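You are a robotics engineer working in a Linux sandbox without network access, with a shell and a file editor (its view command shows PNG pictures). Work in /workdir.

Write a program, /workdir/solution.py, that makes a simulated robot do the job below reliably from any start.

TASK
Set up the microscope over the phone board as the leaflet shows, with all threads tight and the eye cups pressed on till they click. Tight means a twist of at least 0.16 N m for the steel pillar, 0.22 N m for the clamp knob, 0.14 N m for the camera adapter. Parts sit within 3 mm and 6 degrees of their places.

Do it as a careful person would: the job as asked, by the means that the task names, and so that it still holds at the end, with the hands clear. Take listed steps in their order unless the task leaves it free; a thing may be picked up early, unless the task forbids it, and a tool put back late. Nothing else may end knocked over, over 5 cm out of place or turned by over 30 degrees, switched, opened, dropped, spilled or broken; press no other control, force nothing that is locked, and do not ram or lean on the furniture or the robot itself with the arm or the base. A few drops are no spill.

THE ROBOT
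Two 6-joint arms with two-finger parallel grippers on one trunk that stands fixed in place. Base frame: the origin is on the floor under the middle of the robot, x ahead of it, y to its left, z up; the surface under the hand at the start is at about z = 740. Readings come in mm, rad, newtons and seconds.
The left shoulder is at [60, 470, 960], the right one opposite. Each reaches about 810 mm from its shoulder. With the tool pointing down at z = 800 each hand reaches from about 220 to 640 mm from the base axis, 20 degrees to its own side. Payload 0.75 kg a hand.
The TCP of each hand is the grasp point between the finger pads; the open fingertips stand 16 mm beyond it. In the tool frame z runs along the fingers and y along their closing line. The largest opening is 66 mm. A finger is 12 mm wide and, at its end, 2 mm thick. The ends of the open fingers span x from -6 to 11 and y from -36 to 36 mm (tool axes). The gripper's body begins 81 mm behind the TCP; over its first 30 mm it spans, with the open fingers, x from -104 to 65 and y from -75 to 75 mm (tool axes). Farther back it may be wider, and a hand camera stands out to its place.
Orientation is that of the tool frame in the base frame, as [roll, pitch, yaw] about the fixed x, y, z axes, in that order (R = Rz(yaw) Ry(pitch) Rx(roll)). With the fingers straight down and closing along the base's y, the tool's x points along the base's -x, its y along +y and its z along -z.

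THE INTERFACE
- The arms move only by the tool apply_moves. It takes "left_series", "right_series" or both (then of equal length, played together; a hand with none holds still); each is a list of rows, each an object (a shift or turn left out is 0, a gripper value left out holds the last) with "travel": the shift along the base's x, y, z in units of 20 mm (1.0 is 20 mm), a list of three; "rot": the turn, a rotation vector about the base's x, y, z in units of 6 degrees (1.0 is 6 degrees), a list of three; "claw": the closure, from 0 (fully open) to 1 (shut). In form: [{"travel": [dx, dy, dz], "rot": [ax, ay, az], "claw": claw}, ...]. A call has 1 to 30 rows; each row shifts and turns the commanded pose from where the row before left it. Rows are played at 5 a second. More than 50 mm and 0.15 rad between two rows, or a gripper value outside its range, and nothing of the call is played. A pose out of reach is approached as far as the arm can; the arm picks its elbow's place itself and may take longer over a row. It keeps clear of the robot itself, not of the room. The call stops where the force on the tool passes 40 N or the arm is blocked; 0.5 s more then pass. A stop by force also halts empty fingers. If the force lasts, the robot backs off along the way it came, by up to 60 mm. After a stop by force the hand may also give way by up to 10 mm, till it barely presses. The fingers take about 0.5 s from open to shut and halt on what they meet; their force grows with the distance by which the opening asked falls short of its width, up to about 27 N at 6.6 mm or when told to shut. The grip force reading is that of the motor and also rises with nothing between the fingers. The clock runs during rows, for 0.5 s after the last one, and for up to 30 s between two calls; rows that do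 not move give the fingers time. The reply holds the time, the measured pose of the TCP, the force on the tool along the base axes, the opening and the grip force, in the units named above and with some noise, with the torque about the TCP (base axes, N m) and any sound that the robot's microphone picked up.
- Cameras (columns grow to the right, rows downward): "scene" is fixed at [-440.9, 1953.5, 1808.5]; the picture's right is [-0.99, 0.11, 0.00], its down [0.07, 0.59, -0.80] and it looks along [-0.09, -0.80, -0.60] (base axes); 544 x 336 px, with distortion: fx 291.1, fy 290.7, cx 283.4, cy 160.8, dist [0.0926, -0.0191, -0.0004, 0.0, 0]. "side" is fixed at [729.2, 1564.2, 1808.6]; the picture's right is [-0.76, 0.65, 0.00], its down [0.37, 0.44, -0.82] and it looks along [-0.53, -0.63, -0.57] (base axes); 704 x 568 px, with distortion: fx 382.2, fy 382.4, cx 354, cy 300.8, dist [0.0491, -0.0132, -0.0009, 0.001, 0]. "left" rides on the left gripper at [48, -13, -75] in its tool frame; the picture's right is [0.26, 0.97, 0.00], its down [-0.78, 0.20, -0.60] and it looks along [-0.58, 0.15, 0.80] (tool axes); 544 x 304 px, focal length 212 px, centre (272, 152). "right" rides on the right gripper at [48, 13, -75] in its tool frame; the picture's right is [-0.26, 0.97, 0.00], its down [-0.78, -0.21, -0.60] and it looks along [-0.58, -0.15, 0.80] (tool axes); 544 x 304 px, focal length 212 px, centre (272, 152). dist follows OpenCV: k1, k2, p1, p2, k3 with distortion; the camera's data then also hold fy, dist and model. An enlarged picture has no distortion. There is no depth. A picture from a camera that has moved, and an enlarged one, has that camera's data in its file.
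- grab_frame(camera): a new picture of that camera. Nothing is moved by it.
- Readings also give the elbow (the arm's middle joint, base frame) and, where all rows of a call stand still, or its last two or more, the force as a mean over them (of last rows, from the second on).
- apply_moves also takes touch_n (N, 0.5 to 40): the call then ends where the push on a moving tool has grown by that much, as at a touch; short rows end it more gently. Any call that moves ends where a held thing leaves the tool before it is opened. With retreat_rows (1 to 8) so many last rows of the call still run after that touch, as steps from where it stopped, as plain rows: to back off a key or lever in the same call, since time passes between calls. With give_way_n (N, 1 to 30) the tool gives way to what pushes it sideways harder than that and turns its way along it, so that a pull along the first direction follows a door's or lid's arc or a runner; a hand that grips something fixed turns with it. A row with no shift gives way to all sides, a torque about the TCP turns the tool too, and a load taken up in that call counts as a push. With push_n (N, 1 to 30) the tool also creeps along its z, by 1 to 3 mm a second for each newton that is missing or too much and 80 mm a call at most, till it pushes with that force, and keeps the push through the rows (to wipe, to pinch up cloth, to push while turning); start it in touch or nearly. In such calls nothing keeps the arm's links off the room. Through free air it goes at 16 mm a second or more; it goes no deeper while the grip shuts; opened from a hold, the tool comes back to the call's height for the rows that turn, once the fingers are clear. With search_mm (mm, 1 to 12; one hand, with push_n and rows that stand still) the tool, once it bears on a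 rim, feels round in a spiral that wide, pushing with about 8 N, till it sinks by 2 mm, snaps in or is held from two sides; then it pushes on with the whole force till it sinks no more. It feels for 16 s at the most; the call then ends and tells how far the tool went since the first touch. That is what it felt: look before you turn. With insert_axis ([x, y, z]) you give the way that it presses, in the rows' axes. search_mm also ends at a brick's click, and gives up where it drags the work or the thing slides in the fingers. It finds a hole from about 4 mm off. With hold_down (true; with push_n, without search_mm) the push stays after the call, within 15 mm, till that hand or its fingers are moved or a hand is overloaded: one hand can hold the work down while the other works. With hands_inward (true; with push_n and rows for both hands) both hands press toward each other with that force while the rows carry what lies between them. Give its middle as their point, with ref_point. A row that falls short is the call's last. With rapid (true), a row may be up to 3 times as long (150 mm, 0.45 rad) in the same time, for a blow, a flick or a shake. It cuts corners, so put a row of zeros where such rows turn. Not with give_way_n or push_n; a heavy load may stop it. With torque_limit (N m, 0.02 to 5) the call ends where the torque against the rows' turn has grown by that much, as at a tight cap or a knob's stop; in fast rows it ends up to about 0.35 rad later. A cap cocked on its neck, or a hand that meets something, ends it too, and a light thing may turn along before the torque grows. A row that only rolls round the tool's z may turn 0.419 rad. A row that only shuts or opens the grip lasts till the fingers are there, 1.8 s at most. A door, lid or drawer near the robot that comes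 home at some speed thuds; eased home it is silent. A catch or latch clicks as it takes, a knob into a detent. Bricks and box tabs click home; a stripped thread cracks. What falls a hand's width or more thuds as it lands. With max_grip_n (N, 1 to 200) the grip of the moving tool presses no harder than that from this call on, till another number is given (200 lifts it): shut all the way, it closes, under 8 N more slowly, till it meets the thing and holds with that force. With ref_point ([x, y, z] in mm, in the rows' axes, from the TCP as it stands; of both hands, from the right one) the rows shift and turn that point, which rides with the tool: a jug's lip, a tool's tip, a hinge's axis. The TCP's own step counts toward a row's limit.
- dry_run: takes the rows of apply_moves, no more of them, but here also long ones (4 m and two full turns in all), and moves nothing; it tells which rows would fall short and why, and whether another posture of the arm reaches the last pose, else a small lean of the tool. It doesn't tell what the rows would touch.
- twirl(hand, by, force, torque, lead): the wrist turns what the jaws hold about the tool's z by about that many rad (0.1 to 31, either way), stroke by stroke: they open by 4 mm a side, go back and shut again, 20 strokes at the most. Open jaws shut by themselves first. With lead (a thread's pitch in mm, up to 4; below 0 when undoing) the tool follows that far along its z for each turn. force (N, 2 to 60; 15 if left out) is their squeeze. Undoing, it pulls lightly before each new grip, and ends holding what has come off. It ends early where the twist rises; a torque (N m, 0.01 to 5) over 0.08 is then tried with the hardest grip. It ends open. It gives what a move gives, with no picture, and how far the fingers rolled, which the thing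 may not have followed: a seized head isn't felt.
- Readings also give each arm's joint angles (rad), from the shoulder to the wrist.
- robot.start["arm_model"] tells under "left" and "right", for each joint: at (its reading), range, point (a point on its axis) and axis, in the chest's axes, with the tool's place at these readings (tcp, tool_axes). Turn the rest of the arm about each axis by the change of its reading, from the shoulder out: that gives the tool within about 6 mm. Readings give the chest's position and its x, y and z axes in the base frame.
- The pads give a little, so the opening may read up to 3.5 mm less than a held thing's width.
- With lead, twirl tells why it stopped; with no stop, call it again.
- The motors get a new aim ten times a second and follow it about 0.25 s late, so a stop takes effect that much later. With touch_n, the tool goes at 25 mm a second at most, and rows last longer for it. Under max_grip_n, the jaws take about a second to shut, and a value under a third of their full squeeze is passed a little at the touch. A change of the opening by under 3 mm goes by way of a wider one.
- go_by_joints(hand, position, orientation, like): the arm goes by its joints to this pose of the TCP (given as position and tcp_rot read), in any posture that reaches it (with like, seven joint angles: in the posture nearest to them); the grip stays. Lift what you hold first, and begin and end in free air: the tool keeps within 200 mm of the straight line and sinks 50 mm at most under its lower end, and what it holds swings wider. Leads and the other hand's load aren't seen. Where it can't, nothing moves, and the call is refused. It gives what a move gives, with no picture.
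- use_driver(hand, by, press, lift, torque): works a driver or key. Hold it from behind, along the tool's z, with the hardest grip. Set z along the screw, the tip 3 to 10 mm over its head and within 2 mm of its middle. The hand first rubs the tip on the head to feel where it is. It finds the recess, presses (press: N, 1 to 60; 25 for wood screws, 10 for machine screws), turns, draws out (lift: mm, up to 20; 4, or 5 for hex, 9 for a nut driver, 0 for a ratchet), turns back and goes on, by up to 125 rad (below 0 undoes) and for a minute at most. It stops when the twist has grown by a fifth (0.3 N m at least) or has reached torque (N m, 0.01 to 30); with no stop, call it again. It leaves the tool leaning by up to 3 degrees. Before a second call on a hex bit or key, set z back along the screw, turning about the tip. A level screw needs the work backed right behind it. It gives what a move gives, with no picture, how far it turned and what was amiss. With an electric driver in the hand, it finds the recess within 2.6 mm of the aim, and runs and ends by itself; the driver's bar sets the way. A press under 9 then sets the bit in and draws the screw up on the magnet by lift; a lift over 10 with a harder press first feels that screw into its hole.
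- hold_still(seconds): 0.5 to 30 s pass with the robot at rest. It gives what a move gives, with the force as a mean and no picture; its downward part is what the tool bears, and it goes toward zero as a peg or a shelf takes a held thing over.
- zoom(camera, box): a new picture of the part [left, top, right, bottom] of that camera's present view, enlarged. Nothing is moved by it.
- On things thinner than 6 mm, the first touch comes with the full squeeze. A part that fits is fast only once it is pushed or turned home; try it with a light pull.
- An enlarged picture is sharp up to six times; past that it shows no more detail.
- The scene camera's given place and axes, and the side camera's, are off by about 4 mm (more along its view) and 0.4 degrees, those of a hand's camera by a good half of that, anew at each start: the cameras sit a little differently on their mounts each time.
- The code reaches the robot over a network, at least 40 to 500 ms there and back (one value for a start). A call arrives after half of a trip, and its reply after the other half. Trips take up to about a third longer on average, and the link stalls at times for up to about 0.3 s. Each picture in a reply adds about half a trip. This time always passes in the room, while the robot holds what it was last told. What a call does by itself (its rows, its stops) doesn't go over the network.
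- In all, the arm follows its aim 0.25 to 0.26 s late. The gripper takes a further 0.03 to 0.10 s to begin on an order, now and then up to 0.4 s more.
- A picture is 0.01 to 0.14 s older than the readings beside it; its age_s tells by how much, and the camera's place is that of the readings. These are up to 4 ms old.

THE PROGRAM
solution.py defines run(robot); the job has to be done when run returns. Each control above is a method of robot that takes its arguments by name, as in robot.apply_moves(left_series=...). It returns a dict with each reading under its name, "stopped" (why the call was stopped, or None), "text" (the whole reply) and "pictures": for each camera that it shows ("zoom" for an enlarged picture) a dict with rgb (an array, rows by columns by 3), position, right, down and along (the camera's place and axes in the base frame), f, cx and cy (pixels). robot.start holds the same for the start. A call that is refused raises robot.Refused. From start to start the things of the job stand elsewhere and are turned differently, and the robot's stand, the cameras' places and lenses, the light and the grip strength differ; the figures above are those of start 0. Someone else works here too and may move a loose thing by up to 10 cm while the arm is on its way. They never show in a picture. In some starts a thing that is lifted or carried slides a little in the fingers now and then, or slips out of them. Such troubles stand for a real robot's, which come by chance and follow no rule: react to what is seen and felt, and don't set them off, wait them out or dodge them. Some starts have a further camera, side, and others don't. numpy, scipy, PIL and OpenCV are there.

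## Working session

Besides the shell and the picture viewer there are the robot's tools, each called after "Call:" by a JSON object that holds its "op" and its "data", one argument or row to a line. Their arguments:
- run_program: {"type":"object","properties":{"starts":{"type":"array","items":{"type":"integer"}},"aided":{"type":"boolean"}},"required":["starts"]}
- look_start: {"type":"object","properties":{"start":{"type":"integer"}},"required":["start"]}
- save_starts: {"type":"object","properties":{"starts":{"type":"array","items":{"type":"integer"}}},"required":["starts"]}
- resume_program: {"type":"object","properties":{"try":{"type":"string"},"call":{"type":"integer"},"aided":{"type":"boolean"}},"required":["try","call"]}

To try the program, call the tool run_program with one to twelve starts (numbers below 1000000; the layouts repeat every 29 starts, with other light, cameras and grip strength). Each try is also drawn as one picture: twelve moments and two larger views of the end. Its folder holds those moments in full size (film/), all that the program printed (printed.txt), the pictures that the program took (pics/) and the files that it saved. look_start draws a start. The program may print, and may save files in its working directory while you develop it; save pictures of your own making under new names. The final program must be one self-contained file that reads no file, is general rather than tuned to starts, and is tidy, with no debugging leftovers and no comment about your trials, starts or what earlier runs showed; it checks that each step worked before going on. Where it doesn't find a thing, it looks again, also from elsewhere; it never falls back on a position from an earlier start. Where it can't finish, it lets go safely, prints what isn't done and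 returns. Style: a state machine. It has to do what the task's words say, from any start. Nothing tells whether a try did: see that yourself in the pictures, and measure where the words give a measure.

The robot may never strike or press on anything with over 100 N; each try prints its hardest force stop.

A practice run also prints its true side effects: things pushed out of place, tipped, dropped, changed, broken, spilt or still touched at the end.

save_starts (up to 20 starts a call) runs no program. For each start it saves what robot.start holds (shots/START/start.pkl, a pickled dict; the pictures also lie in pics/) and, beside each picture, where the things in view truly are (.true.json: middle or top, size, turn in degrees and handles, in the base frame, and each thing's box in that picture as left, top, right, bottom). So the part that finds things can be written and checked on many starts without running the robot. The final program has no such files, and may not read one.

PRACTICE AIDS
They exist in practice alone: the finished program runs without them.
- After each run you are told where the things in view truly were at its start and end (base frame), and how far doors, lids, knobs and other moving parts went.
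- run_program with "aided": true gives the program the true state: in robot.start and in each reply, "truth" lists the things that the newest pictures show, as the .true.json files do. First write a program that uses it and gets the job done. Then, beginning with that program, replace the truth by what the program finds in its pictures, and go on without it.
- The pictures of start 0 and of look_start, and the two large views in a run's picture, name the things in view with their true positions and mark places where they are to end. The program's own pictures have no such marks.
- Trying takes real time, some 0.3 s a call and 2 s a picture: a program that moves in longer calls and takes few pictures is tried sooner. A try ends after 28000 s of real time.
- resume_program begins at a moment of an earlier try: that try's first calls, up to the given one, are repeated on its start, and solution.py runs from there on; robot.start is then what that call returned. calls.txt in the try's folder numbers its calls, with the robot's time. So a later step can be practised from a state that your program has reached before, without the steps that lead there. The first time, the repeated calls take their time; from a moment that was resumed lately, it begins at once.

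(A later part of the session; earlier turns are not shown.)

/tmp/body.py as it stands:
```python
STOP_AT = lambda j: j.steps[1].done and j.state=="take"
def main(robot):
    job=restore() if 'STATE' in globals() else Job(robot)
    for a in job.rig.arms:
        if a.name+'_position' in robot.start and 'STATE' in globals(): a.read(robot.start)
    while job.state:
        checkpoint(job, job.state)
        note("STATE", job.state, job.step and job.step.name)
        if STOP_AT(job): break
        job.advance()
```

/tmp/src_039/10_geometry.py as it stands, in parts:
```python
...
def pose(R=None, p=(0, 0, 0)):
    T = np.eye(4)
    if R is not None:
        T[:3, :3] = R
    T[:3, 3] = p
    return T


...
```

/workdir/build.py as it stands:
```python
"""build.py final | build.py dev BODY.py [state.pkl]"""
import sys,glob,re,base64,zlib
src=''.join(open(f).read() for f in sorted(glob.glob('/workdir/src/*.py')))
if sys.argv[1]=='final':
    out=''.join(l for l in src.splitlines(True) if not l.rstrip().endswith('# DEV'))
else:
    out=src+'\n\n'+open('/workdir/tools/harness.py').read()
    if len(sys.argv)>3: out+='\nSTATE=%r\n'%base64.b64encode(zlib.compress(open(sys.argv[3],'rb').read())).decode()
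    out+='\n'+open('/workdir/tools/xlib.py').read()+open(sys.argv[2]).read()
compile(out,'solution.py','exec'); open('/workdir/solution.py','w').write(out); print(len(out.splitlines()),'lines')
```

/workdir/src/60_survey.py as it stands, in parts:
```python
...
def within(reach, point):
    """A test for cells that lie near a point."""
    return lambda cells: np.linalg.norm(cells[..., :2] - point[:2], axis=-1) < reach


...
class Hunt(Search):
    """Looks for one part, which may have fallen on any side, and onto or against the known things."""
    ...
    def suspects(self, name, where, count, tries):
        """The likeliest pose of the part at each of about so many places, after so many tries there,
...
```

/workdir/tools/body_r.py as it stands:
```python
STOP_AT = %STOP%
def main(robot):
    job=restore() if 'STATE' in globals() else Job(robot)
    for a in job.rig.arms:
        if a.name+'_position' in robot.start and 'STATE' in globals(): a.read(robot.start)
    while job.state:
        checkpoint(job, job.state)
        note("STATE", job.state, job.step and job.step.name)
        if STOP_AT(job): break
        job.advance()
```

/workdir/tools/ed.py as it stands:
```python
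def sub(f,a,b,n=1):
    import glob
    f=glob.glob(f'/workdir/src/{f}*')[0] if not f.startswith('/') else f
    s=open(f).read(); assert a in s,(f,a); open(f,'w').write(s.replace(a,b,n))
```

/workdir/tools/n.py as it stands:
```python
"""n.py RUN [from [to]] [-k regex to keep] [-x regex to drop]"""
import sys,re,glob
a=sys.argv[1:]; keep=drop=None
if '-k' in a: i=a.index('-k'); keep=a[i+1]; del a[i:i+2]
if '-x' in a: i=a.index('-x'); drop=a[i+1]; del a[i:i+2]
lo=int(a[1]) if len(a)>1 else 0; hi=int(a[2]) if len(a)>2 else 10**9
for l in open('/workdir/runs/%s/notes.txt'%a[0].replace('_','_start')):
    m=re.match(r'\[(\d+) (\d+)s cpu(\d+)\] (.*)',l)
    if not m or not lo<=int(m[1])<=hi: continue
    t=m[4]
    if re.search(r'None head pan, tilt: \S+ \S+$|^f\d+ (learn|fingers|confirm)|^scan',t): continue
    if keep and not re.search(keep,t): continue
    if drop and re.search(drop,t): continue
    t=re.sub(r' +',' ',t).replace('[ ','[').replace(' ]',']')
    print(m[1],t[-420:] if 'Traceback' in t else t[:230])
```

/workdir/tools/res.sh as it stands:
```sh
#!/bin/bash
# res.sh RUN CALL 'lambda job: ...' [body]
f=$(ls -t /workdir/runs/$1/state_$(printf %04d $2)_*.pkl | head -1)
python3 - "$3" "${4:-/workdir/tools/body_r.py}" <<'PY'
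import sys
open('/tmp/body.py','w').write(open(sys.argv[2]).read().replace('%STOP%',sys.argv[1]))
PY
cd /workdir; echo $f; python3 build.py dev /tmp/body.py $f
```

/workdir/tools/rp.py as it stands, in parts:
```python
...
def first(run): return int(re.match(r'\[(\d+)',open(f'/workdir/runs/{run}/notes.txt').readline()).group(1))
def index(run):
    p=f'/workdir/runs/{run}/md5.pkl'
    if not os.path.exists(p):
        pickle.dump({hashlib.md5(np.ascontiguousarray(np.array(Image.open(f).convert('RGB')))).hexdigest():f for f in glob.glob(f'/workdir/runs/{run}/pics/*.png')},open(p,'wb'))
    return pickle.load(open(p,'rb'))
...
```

```bash
cd /workdir && cat src/60_survey.py; cat tools/hunt.py
```

```text
# --------------------------------------------------------------------------
# Finding things on the table
# --------------------------------------------------------------------------

def resting(name, lies, turns):
    """The ways a thing may stand, with its middle over the origin."""
    poses = [turn_z(a * DEG) @ T for T in lies for a in turns]
    return np.array([shift(*-apply(T, SHAPES[name].middle)[:2], 0) @ T for T in poses])


@functools.lru_cache(None)
def toppled(name):
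    """The likeliest ways in which a part that has fallen over comes to rest."""
    shape, wobbles = SHAPES[name], 0.1 * unit(np.random.default_rng(0).normal(size=(30, 3)))
    middle = shape.patches[:, :3].mean(0)
    hull = ConvexHull(np.vstack([shape.skin[:, :3], shape.edges[:, :3]]) - middle)
    lies, scale = [], (0, 0, 1.5) if name in ROUND else 1
    for *down, depth in hull.equations[np.argsort(-hull.equations[:, 3])]:
        steady = (unit(down + wobbles) @ hull.points[hull.vertices].T).max(1).min() > -depth - 0.1
        if steady and all(norm((T[2, :3] + down) * scale) > 0.45 for T in [EYE] + lies):
            R = Rotation.align_vectors([-UP], [down])[0].as_matrix()
            lies.append(pose(R, (-depth - R[2] @ middle) * UP))
    inverted = [T for T in lies if T[2, 2] < -0.95 and name not in REVERSIBLE]
    return [T for T in lies if T[2, 2] > -0.95][:7 * (shape.high[2] > 10)] + inverted[:1]


HALF, FULL = range(0, 180, 12), range(0, 360, 12)
LYING = [shift(0, 0, 5.2) @ turn_x(side * 87 * DEG) for side in (1, -1)]
RESTS = {name: resting(name, *ways) for name, ways in {
    **{name: ([EYE], [0]) for name in SHAPES},
    "stage mat": ([EYE], HALF), "board rest": ([EYE], HALF), "lamp holder": ([EYE], HALF),
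    "phone board": ([shift(0, 0, 12)], FULL), "spot lamp": (LYING, FULL),
    "focus arm": ([EYE], FULL), "microscope head": ([EYE], FULL), "leaflet": ([EYE], range(-21, 22, 3)),
}.items()}
LOPSIDED, REVERSIBLE = ("phone board", "spot lamp", "focus arm", "microscope head"), ("red collar", "brass washer")
ROUND = [name for name, poses in RESTS.items() if len(poses) == 1 and name != "base"]


def table_grid(step, low=(150, -760), high=(880, 520)):
    x, y = np.meshgrid(np.arange(low[0], high[0], step), np.arange(low[1], high[1], step), indexing="ij")
    return np.stack([x, y, np.full(x.shape, TABLE)], -1)


def ground(cells, things):
    """The cells of the table, raised onto the low, flat things that stand on them."""
    levels, heights = cells[..., None, :] + np.arange(1, 30, 2)[:, None] * UP, 0
    for thing in things:
        if thing.name in ("base", "stage mat", "board rest", "lamp holder"):
            near = np.linalg.norm(cells - thing.middle, axis=-1) < thing.shape.size + 30
            rises = np.zeros(near.shape)
            rises[near] = 2 * (thing.shape.distance(apply(inv(thing.T), levels[near])) < 0).sum(-1)
            heights = heights + rises
    return cells + np.multiply.outer(heights, UP)


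def within(reach, point):
    """A test for cells that lie near a point."""
    return lambda cells: np.linalg.norm(cells[..., :2] - point[:2], axis=-1) < reach


def nearer_than(x):
    return lambda cells: cells[..., 0] < x


def lying(T):
    return abs(T[2, 2]) < 0.95


def looseness(thing, across, spin, free=False):
    """An unknown for a thing that rests on the table, turning about its middle; a `free` one may lean."""
    lean = 5.0 if free or (lying(thing.T) and thing.name != "leaflet") else 0.6
    spin = 0.01 if thing.name in ROUND and not lying(thing.T) else spin
    return Unknown(pose(p=thing.middle), spread(across, 0.7 + lean / 2, lean, spin), [thing])


class Search:
    """Explains the colours in some pictures by things that stand on the table."""

    STEP, VIEWS = 6, 2

    def __init__(self, pictures, known, low=None, cells=None):
        self.pictures, self.known, self.refuted = pictures, [], []
        self.cells = table_grid(self.STEP) if cells is None else cells
        views, bare = self.votes([picture.odds for picture in pictures])
        self.seen, self.bare = views > 0, bare > 0
        self.low = self.table_edges() if low is None else low
        self.busy = cv2.dilate((bare < 0.55 * views).astype(np.uint8), np.ones((5, 5))) > 0
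        self.odds = []
        for picture in pictures:
            rays, eye = picture.rays(2), picture.T[:3, 3]
            ground = eye + rays * ((TABLE - eye[2]) / np.minimum(rays[..., 2:], -1e-3))
            self.odds.append(picture.odds * np.pad((ground[..., :2] > self.low).all(-1) & (ground[..., 0] < 1100), 1))
        for thing in known:
            self.explain(thing)

    def votes(self, odds):
        """For each cell, how many pictures show it, and how many show it as bare table."""
        views, bare = np.zeros((2,) + self.cells.shape[:2])
        for picture, planes in zip(self.pictures, odds):
            local = apply(inv(picture.T), self.cells)
            pixels = picture.project(local)
            table = picture.sample(planes[-1], pixels / 2 + 0.75)[..., 0]
            seen = picture.inside(pixels) & (local[..., 2] > 20) & (table != 0)
            if picture.depth is not None:
                seen &= local[..., 2] < picture.sample(picture.depth, pixels / 2 + 0.75)[..., 0] + 12
            views, bare = views + seen, bare + seen * (table > 0)
        return views, bare

    def table_edges(self):
        """The x and the y from which on the cells are mostly bare."""
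        lines = self.cells[:, 0, 0], self.cells[0, :, 1]
        shares = [self.bare.sum(k) / (self.seen.sum(k) + 3) for k in (1, 0)]
        firsts = [np.argmax(np.convolve(share > 0.5, np.ones(5), "valid") > 4.5) for share in shares]
        return np.array([line[first] for line, first in zip(lines, firsts)])

    def strange(self):
        """The cells that are neither bare nor explained."""
        views, bare = self.votes(self.odds)
        return cv2.morphologyEx(((views > 0) & (bare == 0)).astype(np.uint8), cv2.MORPH_OPEN, np.ones((3, 3)))

    def blocks(self):
        """The wall beside the table, and low blocks over whatever else lies on it."""
        found = [block((-200, self.low[1] - 200, 0), (1200, self.low[1] + 3, 1600))]
        for x, y, wide, high, area in cv2.connectedComponentsWithStats(self.strange())[2][1:]:
            if area * self.STEP ** 2 > 2500 and area > 0.4 * wide * high:
                found.append(block(self.cells[y, x], self.cells[y + high - 1, x + wide - 1] + 45 * UP))
        return found

    def explain(self, thing):
        """Takes the thing's pixels out of the evidence for others."""
        self.known.append(thing)
        self.bare |= self.seen & (thing.shape.distance(apply(inv(thing.T), self.cells + 6 * UP)) < 8)
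        for picture, odds in zip(self.pictures, self.odds):
            eye = apply(inv(thing.T), picture.T[:3, 3])
            rays = picture.rays(2) @ thing.T[:3, :3]
            covered = thing.shape.hides(eye, eye + 1500 * rays.reshape(-1, 3), 1.5).reshape(rays.shape[:2])
            odds[:, 1:-1, 1:-1] *= ~covered

    def score(self, name, poses):
        total, middles = np.zeros(len(poses)), poses[:, :3, :3] @ SHAPES[name].middle + poses[:, :3, 3]
        for picture, odds in zip(self.pictures, self.odds):
            local = apply(inv(picture.T), middles)
            border = -picture.f * SHAPES[name].size / np.maximum(local[:, 2:], 20)
            near = np.flatnonzero((local[:, 2] > 20) & picture.inside(picture.project(local), border))
            for part in np.array_split(near, len(near) // 2000 + 1):
                total[part] += picture.likeness(SHAPES[name], poses[part], odds)
        return total

    def openness(self, radius):
        """For each cell, the share of bare table in a ring round it."""
        steps = np.arange(-15, 16) * self.STEP
        ring = (abs(np.hypot(steps, steps[:, None]) - radius - 10) < 8).astype(np.float32)
        bare, seen = (cv2.filter2D(cells.astype(np.float32), -1, ring) for cells in (self.bare, self.seen))
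        return np.clip(bare / (seen + 1), 0, 1)

    def candidates(self, name, rests, where, count):
        """The best places for one kind of thing."""
        usable = np.zeros(self.busy.shape, bool)
        every = int(SHAPES[name].size / 90 + 1.4)
        usable[::every, ::every] = True
        for place in [place for kind, place in self.refuted if kind == name]:
            usable &= np.linalg.norm(self.cells[..., :2] - place, axis=-1) > 20
        usable &= self.cells[..., 0] > 600 if name == "leaflet" else self.seen if name in ROUND else self.busy
        usable &= where(self.cells) & (self.cells[..., :2] > self.low + 5).all(-1)
        alone = self.openness(min(SHAPES[name].size, 70))[usable] ** (3 * (name != "leaflet"))
        places, alone = self.cells[usable][alone > 0.02], alone[alone > 0.02]
        poses = np.repeat(rests[None], len(places), 0)
        poses[..., :3, 3] += places[:, None]
        scores = self.score(name, poses.reshape(-1, 4, 4)).reshape(poses.shape[:2]) * alone[:, None]
        found = []
        for _ in range(count):
            if not scores.size or scores.max() <= 0:
                break
            place = places[scores.max(1).argmax()]
            near = np.linalg.norm(places - place, axis=1) < max(25, 0.6 * SHAPES[name].size)
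            for _ in range(1 + (name in LOPSIDED or lying(rests[0]))):
                i, j = np.unravel_index((scores * near[:, None]).argmax(), scores.shape)
                found.append((name, self.polish(name, poses[i, j]), place[:2]))
                scores[np.ix_(near, rests[:, :3, 1:3].reshape(-1, 6) @ poses[i, j, :3, 1:3].ravel() > 1.5)] = 0
            scores[near] = 0
        return found

    def polish(self, name, T, free=False):
        """A pose nearby that suits the colours better; a `free` one may rise and lean too."""
        rng, middle = np.random.default_rng(0), pose(p=apply(T, SHAPES[name].middle))
        jolt = np.array([3.5, 3.5, 3.5 * free, 0.17 * free, 0.17 * free, 0.08 * (name not in ROUND or lying(T))])
        for size in (1.0, 0.8, 0.5, 0.3) if free else (1.0, 0.4):
            steps = rng.normal(size=(150 if free else 60, 6)) * size * jolt
            poses = np.concatenate([[T], middle @ nudges(steps) @ inv(middle) @ T])
            T = poses[self.score(name, poses).argmax()]
        return T

    def confirm(self, name, T, free=False):
        """Fits the edges; returns the thing and the share of its edges that are there."""
        thing = Thing(name, T)
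        evidence = np.array([p.likeness(thing.shape, T[None], odds)[0] for p, odds in zip(self.pictures, self.odds)])
        pictures = [self.pictures[k] for k in np.argsort(-evidence)[:self.VIEWS]
                    if evidence[k] >= min(0.1 * evidence.max(), evidence.max())]
        unknowns = [looseness(thing, max(3.0, thing.shape.size / 25), 5.0, free)]
        unknowns += [Unknown(p.T, spread(0.7, 0.7, 0.15, 0.15), [p]) for p in pictures[1:]]
        fit = Fit(pictures, [thing], unknowns, self.known)
        fit.run(2)
        note("confirm", name, thing.T[:3, 3], fit.share(thing), fit=fit)  # DEV
        for unknown in unknowns[1:]:
            unknown.place(unknown.start)
        return thing, fit.share(thing)

    def find(self, names, least):
        """Those of the named things of whose edges the pictures show the `least` share; big ones first."""
        missing, found = list(names), []
        for size in (150, 60, 0, 0, 0, 0, 0):
            kinds = [name for name in dict.fromkeys(missing) if SHAPES[name].size > size]
            options = [option for name in kinds
                       for option in self.candidates(name, RESTS[name], nearer_than(800), 2 + missing.count(name))]
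            checked = {}
            while options:
                weights = [self.score(name, T[None])[0] * checked.get(id(T), (None, 0.9))[1] ** 2
                           for name, T, _ in options]
                name, T, place = options[int(np.argmax(weights))]
                if max(weights) < 40:
                    break
                if id(T) not in checked:
                    checked[id(T)] = self.confirm(name, T)
                    if checked[id(T)][1] > least:
                        continue
                thing, share = checked[id(T)]
                if share > least and not any(self.overlap(thing, other) for other in self.known):
                    note("found", name, thing.T[:3, 3], max(weights), share)  # DEV
                    for each in [thing] + [Thing("board rest", thing.T @ shift(0, 0, -12))] * (name == "phone board"):
                        found.append(each)
                        self.explain(each)
                    missing.remove(name)
                options = [o for o in options if o[0] in missing and o[1] is not T]
                self.refuted.append((name, place))
        return found

    @staticmethod
    def overlap(thing, other):
        inner = apply(inv(other.T) @ thing.T, thing.shape.patches[:, :3] - thing.shape.patches[:, 3:6])
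        return (other.shape.distance(inner) < 0).mean() > 0.15


class Hunt(Search):
    """Looks for one part, which may have fallen on any side, and onto or against the known things."""

    VIEWS = 3

    def __init__(self, pictures, known, low):
        for picture in pictures:
            if picture.depth is None:
                picture.expect(known)
        super().__init__(pictures, known, low, cv2.blur(ground(table_grid(self.STEP), known), (3, 3)))

    def explain(self, thing):
        self.known.append(thing)

    def suspects(self, name, where, count, tries):
        """The likeliest pose of the part at each of about so many places, after so many tries there,
        as a thing with the share of its edges that show; the best first."""
        shape, lies = SHAPES[name], [EYE] * (name == "phone board") + toppled(name)
        groups = [RESTS[name]] + [resting(name, [T], FULL if lying(T) or name not in ROUND else [0]) for T in lies]
        poses = [T for rests in groups for _, T, _ in self.candidates(name, rests, where, count)]
        options = [(T, False) for T in poses] + [(self.polish(name, T, True), True) for T in poses]
        options.sort(key=lambda option: -self.score(name, option[0][None])[0] * (1 - 0.1 * option[1]))
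        flips = [pose(p=shape.middle) @ turn(np.pi) @ pose(p=-shape.middle) for turn in (turn_x, turn_y, turn_z)]
        flips, found = flips[:3 if name in LOPSIDED else name not in REVERSIBLE], []
        while options and len(found) <= count:
            middles = np.array([apply(T, shape.middle) for T, _ in options])
            here = np.linalg.norm(middles - middles[0], axis=1) < 15 + 0.6 * shape.size
            fits = [self.weigh(name, *option) for option in list(itertools.compress(options, here))[:tries]]
            _, best, _, free = max(fits, key=lambda fit: fit[0])
            fits += [self.weigh(name, best.T @ flip, free) for flip in flips]
            found.append(max(fits, key=lambda fit: fit[0]))
            options = list(itertools.compress(options, ~here))
        return [fit[1:3] for fit in sorted(found, key=lambda fit: -fit[0]) if fit[0] > 0]

    def weigh(self, name, T, free):
        """Fits the edges; the result starts with its merit, which is nil for a pose that cannot be."""
        thing, share = self.confirm(name, T, free)
        possible = thing.bottom() > TABLE - 6 and not any(self.overlap(thing, other) for other in self.known)
        colour = max(self.score(name, thing.T[None])[0], 0)
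        note("suspect", free, thing.middle, thing.T[2, :3], colour, share, thing.bottom(), possible)  # DEV
        return possible * colour ** 0.5 * (share - 0.04 * free) ** 2, thing, share, free
"""hunt.py RUN CALL: stage 1 on a saved seek survey"""
from rp import *
import time
def pictures(f):
    out=[]
    for d in pickle.load(open(f,'rb')):
        rgb=cv2.imdecode(d['rgb'],1)
        out.append(S.Picture(dict(rgb=rgb,f=d['f'],cx=d['centre'][0]+.5,cy=d['centre'][1]+.5),d['T'],[S.Body(sh,T,1.0) for sh,T in zip(S.FINGERS.values(),d['blockers'])],d['tint']))
    return out
if __name__=='__main__':
  for run,call in eval(sys.argv[1]):
    d='/workdir/runs/'+run.replace('_','_start')
    c=min(int(f.split('_')[-2]) for f in glob.glob(d+'/state_*_seek.pkl') if int(f.split('_')[-2])>=call)
    job=at(run,c); f=sorted(f for f in glob.glob(d+'/survey*.pkl') if int(f[-8:-4])>c)[int(sys.argv[2]) if len(sys.argv)>2 else 0]
    thing=job.leg.thing; last=thing.middle; P=pictures(f); t=time.time()
    C=calls(run.replace('_','_start')); tr=[(x['centre'],x['yaw'],x['tilt']) for k in range(c,int(f[-8:-4])+1) if isinstance(C[k][2],dict) for x in C[k][2].get('truth',[]) if x['name']==thing.name]
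    print(run,c,thing.name,last,len(P),'truth',sorted(set(map(str,tr))))
    h=S.Hunt(P,[x for x in job.scene.things if x is not thing],job.edges); t1=time.time()
    R=h.suspects(thing.name,lambda cells: np.linalg.norm(cells[...,:2]-last[:2],axis=-1)<int(sys.argv[3]) if len(sys.argv)>3 else np.linalg.norm(cells[...,:2]-last[:2],axis=-1)<220,3,4)
    print('time %.1f %.1f'%(t1-t,time.time()-t1))
    for x,s in R[:6]: print('   ',x.middle,x.T[2,:3],'%.2f'%s,'%.0f'%h.score(thing.name,x.T[None])[0])
```

```bash
cd /workdir && python3 tools/n.py 040_3 264 276 | cut -c1-200 | head -40
```

```text
264 suspect False [357.24 -138.92 742.26] [-0. 0. 1.] 1118.42 0.92 739.88 True
264 suspect False [353.07 -134.53 753.54] [-0. 0.01 1.] 1075.34 0.85 751.04 True
264 suspect True [354. -136.5 747.46] [-0.04 0.04 1.] 1138.85 0.92 743.68 True
264 suspect True [357.01 -138.76 742.53] [-0.06 0.01 1.] 1126.98 0.91 739.24 True
264 suspect False [356.1 -138.1 742.29] [-0. -0. -1.] 513.60 0.90 739.94 True
264 suspect False [356.08 -138.09 742.3] [0. 0. -1.] 515.62 0.90 739.99 True
264 suspect False [356.77 -138.76 742.55] [0. -0. 1.] 304.22 0.62 740.20 True
264 SUSPECTS [(array([357.24, -138.92, 742.26]), np.float64(0.92))] [([358.0, -139.0, 742.0], -31.0, 0, [740.0, 745.0])]
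275 suspect True [356.15 -137.9 751.35] [0.1 -0.31 0.95] 1018.82 0.76 739.76 True
275 suspect False [348.68 -146.09 742.73] [0. 0. 1.] 383.34 0.10 740.39 True
275 suspect True [348.23 -145.85 743.3] [-0.03 0.1 0.99] 495.02 0.11 737.91 True
275 suspect False [358.05 -132.36 754.3] [0. -0. 1.] 486.02 0.23 752.00 True
275 suspect True [347.85 -148.18 749.12] [-0.15 -0.3 0.94] 312.66 0.05 737.12 True
275 suspect False [348.22 -144.62 754.19] [0. -0. 1.] 147.72 0.05 751.88 True
275 suspect True [350.9 -144.57 744.74] [-0.09 -0. -1.] 103.35 0.15 741.55 True
275 suspect False [350.53 -144.72 742.39] [-0. 0.02 -1.] 5.42 0.14 740.20 True
275 suspect True [344.47 -147.09 747.79] [-0.23 0.07 0.97] 0 0.10 741.23 True
275 suspect False [351.53 -149.1 742.4] [0. -0. 1.] 51.73 0.09 740.10 True
275 suspect True [355.58 -137.93 749.72] [0.06 0.28 -0.96] 421.44 0.76 740.71 True
275 suspect True [355.27 -137.96 749.81] [-0.06 -0.28 -0.96] 389.52 0.79 740.52 True
275 suspect True [355.25 -137.87 751.2] [-0.06 0.27 0.96] 282.80 0.81 740.94 True
275 IDENTIFIED [(array([356.15, -137.9 , 751.35]), array([0.1 , -0.31, 0.95]), np.float64(0.76))] [([358.0, -139.0, 742.0], -31.0, 0, [740.0, 745.0])]
275 STATE plan phone board
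275 STATE clear phone board
275 STATE plan phone board
275 plan phone board right tilt 12 hold 4 total 5.49 pick 1.14 put 4.13 stop 0 [501.91 -63.49 766.]
275 STATE take phone board
```

```bash
cd /workdir && tools/py - <<'E'
from ed import sub
sub('60','''    def suspects(self, name, where, count, tries):
        """The likeliest pose of the part at each of about so many places, after so many tries there,
        as a thing with the share of its edges that show; the best first."""''','''    def suspects(self, name, where, count, tries, hints=()):
        """The likeliest pose of the part at each of about so many places, after so many tries there,
        as a thing with the share of its edges that show; the best first. The hinted poses are tried first."""''')
sub('60','''        flips = [pose(p=shape.middle)''','''        options = [(T, False) for T in hints] + options
        flips = [pose(p=shape.middle)''')
sub('80','''            found = Hunt(pictures, known, low).suspects(suspect.name, within(25 + size / 3, suspect.middle), 1, 10)
''','''            near = within(25 + size / 3, suspect.middle)
            found = Hunt(pictures, known, low).suspects(suspect.name, near, 1, 10, [suspect.T])
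''')
E
bash tools/res.sh 038_start9 175 'lambda j: j.steps[1].done and j.state=="take"'; python3 tools/n.py 038_9 165 180 -x 'found|confirm|suspect' | cut -c1-200 | head -20
```

```text
/workdir/runs/038_start9/state_0175_recover.pkl
3117 lines
167 f060 table phone board 0.90 [-0.37 0.48 -0.3 0.12 0.1 -0.05]
170 crept 0.38 [-0.62 0.22 -0.98] 1.36 [-1.7 0.7 1.9]
172 close 24.80 26 33.10
173 lifted lag [-0.83 -2.11 4.43 1.38 -0.38 -4.53] [-0.4 -0.1 -2.4]
174 f061 hand phone board 1 0 0.91 [0.21 0.07 0.04 0.06 0.86 0.05] open 24.80
174 STATE hover phone board
174 sights [0 0 0 0 0 0 0 0 0]
175 REPLY apply_moves stopped in row 21 (left hand): the held thing left the tool; the commanded pose is now the measured one stopped in row 21 (left hand): the held thing left the tool; the commanded
175 TROUBLE hover the left arm was stopped: stopped in row 21 (left hand): the held thing left the tool; the commanded pose is now the measured one
175 STATE recover phone board
177 STATE seek phone board
```

Call:
{"op": "resume_program", "data": {
  "try": "038_start9",
  "call": 175,
  "aided": true
}}

```text
start 9: the program ran to its end; ended at 492 s after 99 calls; force stops 0; side effects: none; picture: runs/041_start9/film.png
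truly, at the start (base frame, mm): stage mat middle [433.0, 326.0, 745.0], turned 103.0 degrees; phone board middle [293.0, 270.0, 754.0], turned -72.0 degrees; red collar middle [425.0, 175.0, 752.0], turned -176.0 degrees; focus arm middle [329.0, 74.0, 760.0], turned 161.0 degrees; brass washer middle [216.0, 25.0, 742.0], turned -156.0 degrees; microscope head middle [438.0, -308.0, 804.0], turned -5.0 degrees; eyepiece middle [247.0, -284.0, 765.0], turned -82.0 degrees; eyepiece middle [343.0, -411.0, 765.0], turned -22.0 degrees; blue camera middle [338.0, -263.0, 767.0], turned -22.0 degrees; spot lamp middle [709.0, -436.0, 748.0], turned 52.0 degrees; spot lamp middle [618.0, -514.0, 748.0], turned 91.0 degrees; steel pillar middle [626.0, 179.0, 826.0], turned 104.0 degrees; clamp knob middle [493.0, 181.0, 751.0], turned -163.0 degrees; eye cup middle [282.0, -177.0, 748.0], turned 107.0 degrees; eye cup middle [358.0, -505.0, 748.0], turned -89.0 degrees; camera adapter middle [407.0, -432.0, 757.0], turned 68.0 degrees
truly, at the end (base frame, mm): stage mat middle [453.0, -115.0, 763.0], turned -90.0 degrees; phone board middle [453.0, -114.0, 769.0], turned -91.0 degrees; red collar middle [425.0, 175.0, 752.0], turned -176.0 degrees; focus arm middle [329.0, 74.0, 760.0], turned 161.0 degrees; brass washer middle [216.0, 25.0, 742.0], turned -156.0 degrees; microscope head middle [438.0, -308.0, 804.0], turned -5.0 degrees; eyepiece middle [247.0, -284.0, 765.0], turned -82.0 degrees; eyepiece middle [343.0, -411.0, 765.0], turned -22.0 degrees; blue camera middle [338.0, -263.0, 767.0], turned -22.0 degrees; spot lamp middle [709.0, -436.0, 748.0], turned 52.0 degrees; spot lamp middle [618.0, -514.0, 748.0], turned 91.0 degrees; steel pillar middle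 [626.0, 179.0, 826.0], turned 104.0 degrees; clamp knob middle [493.0, 181.0, 751.0], turned -163.0 degrees; eye cup middle [282.0, -177.0, 748.0], turned 107.0 degrees; eye cup middle [358.0, -505.0, 748.0], turned -89.0 degrees; microscope base middle [468.0, -115.0, 757.0], turned -90.0 degrees
```

```bash
cd /workdir && python3 tools/n.py 041_9 -k 'STATE|SUSP|IDENT|plan|TROUBLE|CHECK|lay|table' | cut -c1-220 | head -70
```

```text
175 STATE recover phone board
177 STATE seek phone board
180 f001 stand base 0.89 0.87 of 214 arm [0.15 0.12 0.09 0.02 -0.07 0.01] play [-0.24 0.36 0. 0. -0.01 0.14] swivel []
180 f002 stand base 0.89 0.87 of 214 arm [0.17 0.07 0.09 0.02 -0.07 0.] play [-0. 0. 0. 0. -0.01 0.] swivel []
190 SUSPECTS [(array([386.45, -58.04, 760.1]), np.float64(0.86)), (array([205.81, 18.54, 754.24]), np.float64(0.29))] [([388.0, -58.0, 760.0], 20.0, 177, [756.0, 764.0])]
199 IDENTIFIED [(array([386.12, -58.7 , 760.84]), array([0.01, 0.03, -1.]), np.float64(0.89))] [([388.0, -58.0, 760.0], 20.0, 177, [756.0, 764.0])]
199 STATE plan phone board
199 STATE clear phone board
199 STATE plan phone board
199 plan phone board right tilt -132 hold 23 total 26.69 pick 2.79 put 6.08 stop 156 [542.04 -562. 767.58]
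199 STATE take phone board
202 f030 table phone board 0.86 [0.6 -1.89 0.72 -0.91 -0.05 -0.16]
215 STATE hover phone board
219 STATE put phone board
221 STATE release phone board
223 STATE seek phone board
232 SUSPECTS [(array([523.4 , -563.81, 742.36]), np.float64(0.86))] [([523.0, -564.0, 742.0], 0.0, 0, [740.0, 745.0])]
241 IDENTIFIED [(array([522.5 , -563.66, 742.61]), array([-0.01, 0.01, 1.]), np.float64(0.89))] [([523.0, -564.0, 742.0], 0.0, 0, [740.0, 745.0])]
241 STATE plan phone board
241 STATE clear phone board
241 STATE plan phone board
241 plan phone board right tilt 0 hold 11 total 6.47 pick 2.81 put 3.66 stop 0 [450.5 -114.49 766.]
241 STATE take phone board
244 f053 table phone board 0.84 [0.16 0.18 -0.2 0.33 0.04 -0.02]
253 STATE hover phone board
256 f056 stand stage mat 0.91 0.92 of 81 arm [0.5 -0.38 0.43 -0.14 -0.06 -0.14] play [-0.07 0.02 -0. 0. 0. -0.09] swivel []
256 STATE put phone board
263 f058 stand stage mat 0.87 0.89 of 94 arm [-0.05 0.08 0.73 -0.24 -0.09 -0.14] play [0.05 -0.07 0.02 -0.08 -0.01 0.03] swivel []
263  lay [0.16 -0.82 -0.86] 1.18 [-1.4 -1.3 3.7]
266 f060 stand stage mat 0.91 0.93 of 79 arm [0. -0.39 0.45 -0.18 -0.06 -0.01] play [-0.13 0.1 0.05 0.01 0.02 -0.05] swivel []
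271 f062 stand stage mat 0.86 0.89 of 88 arm [0.12 0.09 0.45 -0.17 -0.1 -0.17] play [0.11 -0.24 0.04 -0.06 -0.01 0.14] swivel []
271  lay [0.39 0.03 -0.09] 1.18 [2.1 0.7 6.3]
271 STATE release phone board
273 STATE check phone board
274 f063 stand phone board 0.85 0.90 of 145 arm [0.12 -0.21 0.54 -0.16 -0.05 0.24] play [0.67 0.14 0.14 -1.04 -0.01 0.05] swivel []
274 CHECK phone board [0.67 0.14 0.14 -1.04 -0.01 0.05] [([453.0, -114.0, 769.0], -91.0, 1, [766.0, 772.0])]
274 STATE plan phone board
274 plan spot lamp right tilt 110 hold 164 total 28.56 pick 2.26 put 2.26 stop 131 [591.56 -470.57 745.2]
274 STATE take spot lamp
```

```bash
cd /workdir && python3 tools/n.py 038_19 290 296 -x 'found|confirm|suspect' | cut -c1-200 | head -12; bash tools/res.sh 038_start19 294 'lambda j: j.steps[2].done and j.steps[3].done and j.state=="take"'
```

```text
290 f087 hand spot lamp 1 0 0.80 [-0.08 1.26 0.76 -0.74 -0.53 -0.08] open 12.30
290 STATE hover spot lamp
290 sights [30.22 36.76 18.96 42.19 41.96 5.82 54.99 0. 54.13]
293 REPLY go_by_joints stopped (right hand): the held thing left the tool; the commanded pose is now the measured one stopped (right hand): the held thing left the tool; the commanded pose is now the 
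294 TROUBLE hover the spot lamp slipped out
294 STATE recover spot lamp
296 STATE inspect spot lamp
/workdir/runs/038_start19/state_0294_recover.pkl
3117 lines
```

Call:
{"op": "resume_program", "data": {
  "try": "038_start19",
  "call": 294,
  "aided": true
}}

```text
start 19: the program ran to its end; ended at 1468 s after 454 calls; force stops 0; side effects: none; picture: runs/042_start19/film.png
truly, at the start (base frame, mm): stage mat middle [447.0, 177.0, 745.0], turned -86.0 degrees; phone board middle [331.0, 304.0, 754.0], turned -97.0 degrees; red collar middle [332.0, 64.0, 752.0], turned 135.0 degrees; focus arm middle [636.0, 183.0, 760.0], turned -168.0 degrees; microscope head middle [488.0, -266.0, 804.0], turned 86.0 degrees; eyepiece middle [402.0, -318.0, 765.0], turned -174.0 degrees; eyepiece middle [364.0, -93.0, 765.0], turned 132.0 degrees; blue camera middle [395.0, -387.0, 767.0], turned 115.0 degrees; spot lamp middle [653.0, -411.0, 748.0], turned 37.0 degrees; spot lamp middle [455.0, -473.0, 748.0], turned -83.0 degrees; steel pillar middle [571.0, 412.0, 826.0], turned -33.0 degrees; clamp knob middle [368.0, 176.0, 751.0], turned -170.0 degrees; eye cup middle [331.0, -292.0, 748.0], turned -69.0 degrees; eye cup middle [414.0, 57.0, 748.0], turned -179.0 degrees; camera adapter middle [305.0, -428.0, 757.0], turned 132.0 degrees; lamp holder middle [568.0, -380.0, 749.0], turned -90.0 degrees
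truly, at the end (base frame, mm): stage mat middle [502.0, -65.0, 763.0], turned 90.0 degrees; phone board middle [502.0, -66.0, 768.0], turned -90.0 degrees; red collar middle [332.0, 64.0, 752.0], turned 135.0 degrees; focus arm middle [636.0, 183.0, 760.0], turned -168.0 degrees; microscope head middle [488.0, -266.0, 804.0], turned 86.0 degrees; eyepiece middle [402.0, -318.0, 765.0], turned -174.0 degrees; eyepiece middle [364.0, -93.0, 765.0], turned 132.0 degrees; blue camera middle [395.0, -387.0, 767.0], turned 115.0 degrees; spot lamp middle [508.0, -131.0, 798.0], turned 2.0 degrees; spot lamp middle [503.0, -4.0, 798.0], turned -90.0 degrees; steel pillar middle [571.0, 412.0, 826.0], turned -33.0 degrees; clamp knob middle [368.0, 176.0, 751.0], turned -170.0 degrees; eye cup middle [331.0, -292.0, 748.0], turned -69.0 degrees; eye cup middle [414.0, 57.0, 748.0], turned -179.0 degrees; camera adapter middle [305.0, -428.0, 757.0], turned 132.0 degrees; microscope base middle [518.0, -65.0, 757.0], turned -90.0 degrees
In the state 'seek': the spot lamp was not found again.
In the state 'seek': the spot lamp was not found again.
In the state 'seek': the spot lamp was not found again.
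In the state 'seek': the spot lamp was not found again.
```

```bash
cd /workdir && python3 tools/n.py 042_19 -k 'STATE|SUSP|IDENT|plan|TROUBLE|CHECK| table' -x 'stand|STATE (plan|put|hover|take|release)' | sed 's/array//g; s/np.float64//g' | cut -c1-260 | head -70
```

```text
294 STATE recover spot lamp
296 STATE seek spot lamp
311 SUSPECTS [(([557.96, -109.31, 769.66]), (0.62)), (([606.12, -95.28, 772.47]), (0.28))] [([563.0, -109.0, 767.0], 20.0, 77, [743.0, 791.0]), ([503.0, -4.0, 798.0], -90.0, 0, [758.0, 839.0])]
320 IDENTIFIED [(([559.13, -115.24, 772.79]), ([0.08, -0.97, 0.24]), (0.43))] [([563.0, -109.0, 767.0], 20.0, 77, [743.0, 791.0]), ([503.0, -4.0, 798.0], -90.0, 0, [758.0, 839.0])]
342 SUSPECTS [(([558.26, -109.13, 768.76]), (0.51))] [([563.0, -109.0, 767.0], 20.0, 77, [743.0, 791.0]), ([503.0, -4.0, 798.0], -90.0, 0, [758.0, 839.0])]
382 SUSPECTS [(([558.26, -109.13, 768.76]), (0.51))] [([563.0, -109.0, 767.0], 20.0, 77, [743.0, 791.0]), ([503.0, -4.0, 798.0], -90.0, 0, [758.0, 839.0])]
382 TROUBLE seek the spot lamp was not found again
382 STATE recover spot lamp
383 STATE seek spot lamp
397 SUSPECTS [(([562.43, -116.26, 767.79]), (0.6)), (([608.19, -99.19, 766.43]), (0.12))] [([563.0, -109.0, 767.0], 20.0, 77, [743.0, 791.0]), ([503.0, -4.0, 798.0], -90.0, 0, [758.0, 839.0])]
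407 IDENTIFIED [(([558.38, -116.89, 775.63]), ([0.48, -0.87, 0.14]), (0.54))] [([563.0, -109.0, 767.0], 20.0, 77, [743.0, 791.0]), ([503.0, -4.0, 798.0], -90.0, 0, [758.0, 839.0])]
430 SUSPECTS [(([555.13, -110.56, 772.49]), (0.54))] [([563.0, -109.0, 767.0], 20.0, 77, [743.0, 791.0]), ([503.0, -4.0, 798.0], -90.0, 0, [758.0, 839.0])]
465 SUSPECTS [(([559.02, -116.97, 770.71]), (0.55)), (([820.16, -308.81, 751.28]), (0.35)), (([849.76, -311.64, 757.41]), (0.26))] [([563.0, -109.0, 767.0], 20.0, 77, [743.0, 791.0]), ([503
475 IDENTIFIED [(([858.8 , -309.21, 754.26]), ([0.84, -0.54, 0.]), (0.32)), (([873.8 , -309.97, 757.83]), ([0.52, 0.75, 0.41]), (0.23))] [([563.0, -109.0, 767.0], 20.0, 77, [743.0, 791.0]), ([50
486 IDENTIFIED [(([820.55, -308.46, 751.04]), ([0.51, 0.85, 0.09]), (0.38)), (([800.58, -320.46, 756.5]), ([-0.56, 0.71, 0.43]), (0.38))] [([563.0, -109.0, 767.0], 20.0, 77, [743.0, 791.0]), ([5
486 TROUBLE seek the spot lamp was not found again
486 STATE recover spot lamp
487 STATE seek spot lamp
503 SUSPECTS [(([559. , -109.08, 769.97]), (0.56)), (([603.92, -118.84, 770.14]), (0.2))] [([563.0, -109.0, 767.0], 20.0, 77, [743.0, 791.0]), ([503.0, -4.0, 798.0], -90.0, 0, [758.0, 839.0])]
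512 IDENTIFIED [(([569.52, -127.61, 775.97]), ([0.13, 0.99, 0.07]), (0.5))] [([563.0, -109.0, 767.0], 20.0, 77, [743.0, 791.0]), ([503.0, -4.0, 798.0], -90.0, 0, [758.0, 839.0])]
535 SUSPECTS [(([557.77, -109.33, 771.48]), (0.54)), (([603.3 , -118.95, 769.83]), (0.2))] [([563.0, -109.0, 767.0], 20.0, 77, [743.0, 791.0]), ([503.0, -4.0, 798.0], -90.0, 0, [758.0, 839.0])]
569 SUSPECTS [(([559.02, -115.86, 772.3]), (0.56)), (([603.3 , -118.95, 769.83]), (0.2))] [([563.0, -109.0, 767.0], 20.0, 77, [743.0, 791.0]), ([503.0, -4.0, 798.0], -90.0, 0, [758.0, 839.0])]
569 TROUBLE seek the spot lamp was not found again
569 STATE recover spot lamp
570 STATE seek spot lamp
585 SUSPECTS [(([560.17, -114.61, 770.03]), (0.6))] [([563.0, -109.0, 767.0], 20.0, 77, [743.0, 791.0]), ([503.0, -4.0, 798.0], -90.0, 0, [758.0, 839.0])]
594 IDENTIFIED [(([557.92, -115.23, 771.59]), ([0.51, -0.86, 0.06]), (0.54))] [([563.0, -109.0, 767.0], 20.0, 77, [743.0, 791.0]), ([503.0, -4.0, 798.0], -90.0, 0, [758.0, 839.0])]
621 SUSPECTS [(([557.12, -109.17, 771.98]), (0.51))] [([563.0, -109.0, 767.0], 20.0, 77, [743.0, 791.0]), ([503.0, -4.0, 798.0], -90.0, 0, [758.0, 839.0])]
657 SUSPECTS [(([557.09, -109.21, 772.]), (0.51))] [([563.0, -109.0, 767.0], 20.0, 77, [743.0, 791.0]), ([503.0, -4.0, 798.0], -90.0, 0, [758.0, 839.0])]
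657 TROUBLE seek the spot lamp was not found again
657 STATE recover spot lamp
658 STATE seek spot lamp
674 SUSPECTS [(([558.3 , -109.31, 769.41]), (0.61)), (([604.55, -111.53, 770.38]), (0.39))] [([563.0, -109.0, 767.0], 20.0, 77, [743.0, 791.0]), ([503.0, -4.0, 798.0], -90.0, 0, [758.0, 839.0])]
683 IDENTIFIED [(([559. , -107.13, 765.35]), ([0.12, 0.99, 0.08]), (0.56))] [([563.0, -109.0, 767.0], 20.0, 77, [743.0, 791.0]), ([503.0, -4.0, 798.0], -90.0, 0, [758.0, 839.0])]
683 STATE clear spot lamp
683 plan spot lamp right tilt 90 hold 31 total 18.65 pick 5.24 put 1.81 stop 29 [551.37 -541.35 745.2]
686 f417 table spot lamp 0.79 [-1.09 -6.34 0.04 -5.91 0.51 -0.77]
705 f421 table spot lamp 0.74 [1.22 1.83 -1.52 -6.06 -2.05 -3.69]
705 plan spot lamp right tilt 50 hold 70 total 3.14 pick 0.80 put 1.82 stop 0 [498.64 -132.93 758.7]
708 f422 table spot lamp 0.74 [-0.4 -2.43 1.02 -3.16 0.13 -1.7]
741 STATE check spot lamp
742 CHECK spot lamp [0.01 0.19 0.9 0.29 -0.35 1.36] [([503.0, -4.0, 798.0], -90.0, 0, [758.0, 839.0])]
742 STATE review spot lamp
742 STATE inspect phone board
748 CHECK phone board [-0.61 -0.69 0.07 1.12 -0.71 -0.39] [([502.0, -66.0, 768.0], -90.0, 0, [766.0, 771.0])]
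748 plan steel pillar left tilt 33 hold 0 total 9.76 pick 0.01 put 0.02 stop 2 [348. -10. 740.]
```

```bash
cd /workdir && python3 tools/n.py 042_19 683 743 -x 'suspect|confirm' | cut -c1-200; grep -n "spot lamp" src/25_parts.py; sed -n '/def spot_lamp/,/^def /p' src/25_parts.py
```

```text
683 IDENTIFIED [(array([559. , -107.13, 765.35]), array([0.12, 0.99, 0.08]), np.float64(0.56))] [([563.0, -109.0, 767.0], 20.0, 77, [743.0, 791.0]), ([503.0, -4.0, 798.0], -90.0, 0, [758.0, 839.0])]
683 STATE plan spot lamp
683 STATE clear spot lamp
683 STATE plan spot lamp
683 plan spot lamp right tilt 90 hold 31 total 18.65 pick 5.24 put 1.81 stop 29 [551.37 -541.35 745.2]
683 STATE take spot lamp
686 f417 table spot lamp 0.79 [-1.09 -6.34 0.04 -5.91 0.51 -0.77]
689 crept -1.71 [-0.35 0.24 1.99] 2.17 [-7.1 -4.3 3.3]
692 crept -1.71 [0.34 0.34 0.67] 0.96 [-5.4 -4.1 1.]
694 close 12.70 13.80 24.10
695 lifted lag [-0.04 -2.05 9.88 1.31 -8.5 3.84] [4.4 3.1 -2.4]
696 f418 hand spot lamp 1 0 0.61 [-1.78 0.57 0.41 -2.52 1.68 -0.15] open 12.70
696 f419 hand spot lamp 3 0 0.79 [-1.36 3.1 -0.18 -6.06 1.43 -0.55] open 12.70
696 STATE hover spot lamp
696 sights [0 0 0 0 0 0 0 0 0]
699 f420 hand spot lamp 1 0 0.70 [-0.33 -0.94 0.64 -0.26 0.19 0.12] open 12.70
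699 STATE put spot lamp
702 STATE release spot lamp
705 f421 table spot lamp 0.74 [1.22 1.83 -1.52 -6.06 -2.05 -3.69]
705 STATE plan spot lamp
705 plan spot lamp right tilt 50 hold 70 total 3.14 pick 0.80 put 1.82 stop 0 [498.64 -132.93 758.7]
705 STATE take spot lamp
708 f422 table spot lamp 0.74 [-0.4 -2.43 1.02 -3.16 0.13 -1.7]
712 close 12.90 13.80 23.70
713 lifted lag [-0.06 -2.42 -3.14 -6.14 4.83 5.43] [1.1 -0.2 -3.1]
714 f423 hand spot lamp 1 0 0.72 [-0.07 0.61 -1.33 1.04 -0.56 -0.43] open 12.90
714 STATE hover spot lamp
714 sights [83.99 87.25 72.06 100.49 98.12 57.56 98.72 0. 0.]
718 f424 hand spot lamp 1 0 0.72 [0.21 0.08 -0.12 -0.1 0. 0.33] open 12.80
718 f425 stand base 0.84 0.86 of 103 arm [0.52 -0.38 1.23 0.09 -0.08 0.09] play [0.02 -0.02 0.07 0.01 -0.01 0.] swivel []
718 STATE put spot lamp
721 try 0 [0. 0.] [-0.31 -0.22 17.17]
722  feed 0.00 [-0.07 0.22 14.6] [-0.05 -0.01 0.02] [-1.9 -0.8 2.4] 12.80
723  feed 3.50 [0.47 0.94 13.21] [-0.01 0.07 0.05] [0.5 0.5 5.6] 12.80
724  feed 3.50 [0.33 0.3 13.07] [-0.16 -0.38 -0.12] [-2.1 -1.5 9.] 12.70
725  feed 7.00 [0.17 0.49 12.16] [0.12 -0.33 0.13] [0.2 0.4 8.2] 12.70
726  feed 3.50 [0.14 0.26 11.87] [0.03 -0.23 0.01] [0.7 -0.7 7.6] 12.70
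727  feed 7.00 [0.26 0.3 11.17] [0.09 -0.26 -0.] [0.7 0.3 9.1] 12.70
730 f426 hand spot lamp 1 0 0.73 [0.01 -0.93 0.07 -1.59 -0.12 -0.14] open 12.60
730 f427 stand base 0.85 0.87 of 101 arm [0.37 -0.29 1.25 0.09 -0.07 0.14] play [0.02 -0.02 0.07 0.01 -0. 0.] swivel []
733 try 1 [-0. 0.] [0.39 -0.12 17.33]
734  feed 0.00 [0.59 1.03 14.15] [0.17 0.14 0.17] [-3.4 -2.3 3.1] 12.60
735  feed 0.00 [0.88 0.69 13.99] [0.06 -0.02 0.22] [-3.7 -1.9 3.] 12.60
736  feed 3.50 [1.22 0.72 13.78] [0.08 -0.27 -0.05] [-3.8 -0.9 7.6] 12.60
737  feed 7.00 [0.74 1.14 8.44] [0.45 -0.12 0.16] [-0.1 0.5 6.4] 12.60
738  feed 3.50 [0.45 0.37 0.67] [-0.02 -0.37 -0.28] [-0.8 -1.9 8.5] 12.60
739  feed 3.50 [0.29 0.15 0.65] [0.12 -0.4 -0.33] [-1.2 -0.2 7.5] 12.60
739 STATE release spot lamp
741 STATE check spot lamp
742 f428 stand spot lamp 0.70 0.80 of 52 arm [0.37 -0.21 1.17 -0.1 -0.08 -0.12] play [0.01 0.19 0.9 0.29 -0.35 1.36] swivel []
742 CHECK spot lamp [0.01 0.19 0.9 0.29 -0.35 1.36] [([503.0, -4.0, 798.0], -90.0, 0, [758.0, 839.0])]
742 STATE plan spot lamp
742 STATE review spot lamp
742 STATE inspect phone board
91:    "spot lamp": lamp_shape(),
110:        "spot lamp": spread(0.3, 0.3, 1, 1.5), "focus arm": spread(0.25, 0.3, 0.35, 1.5),
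```

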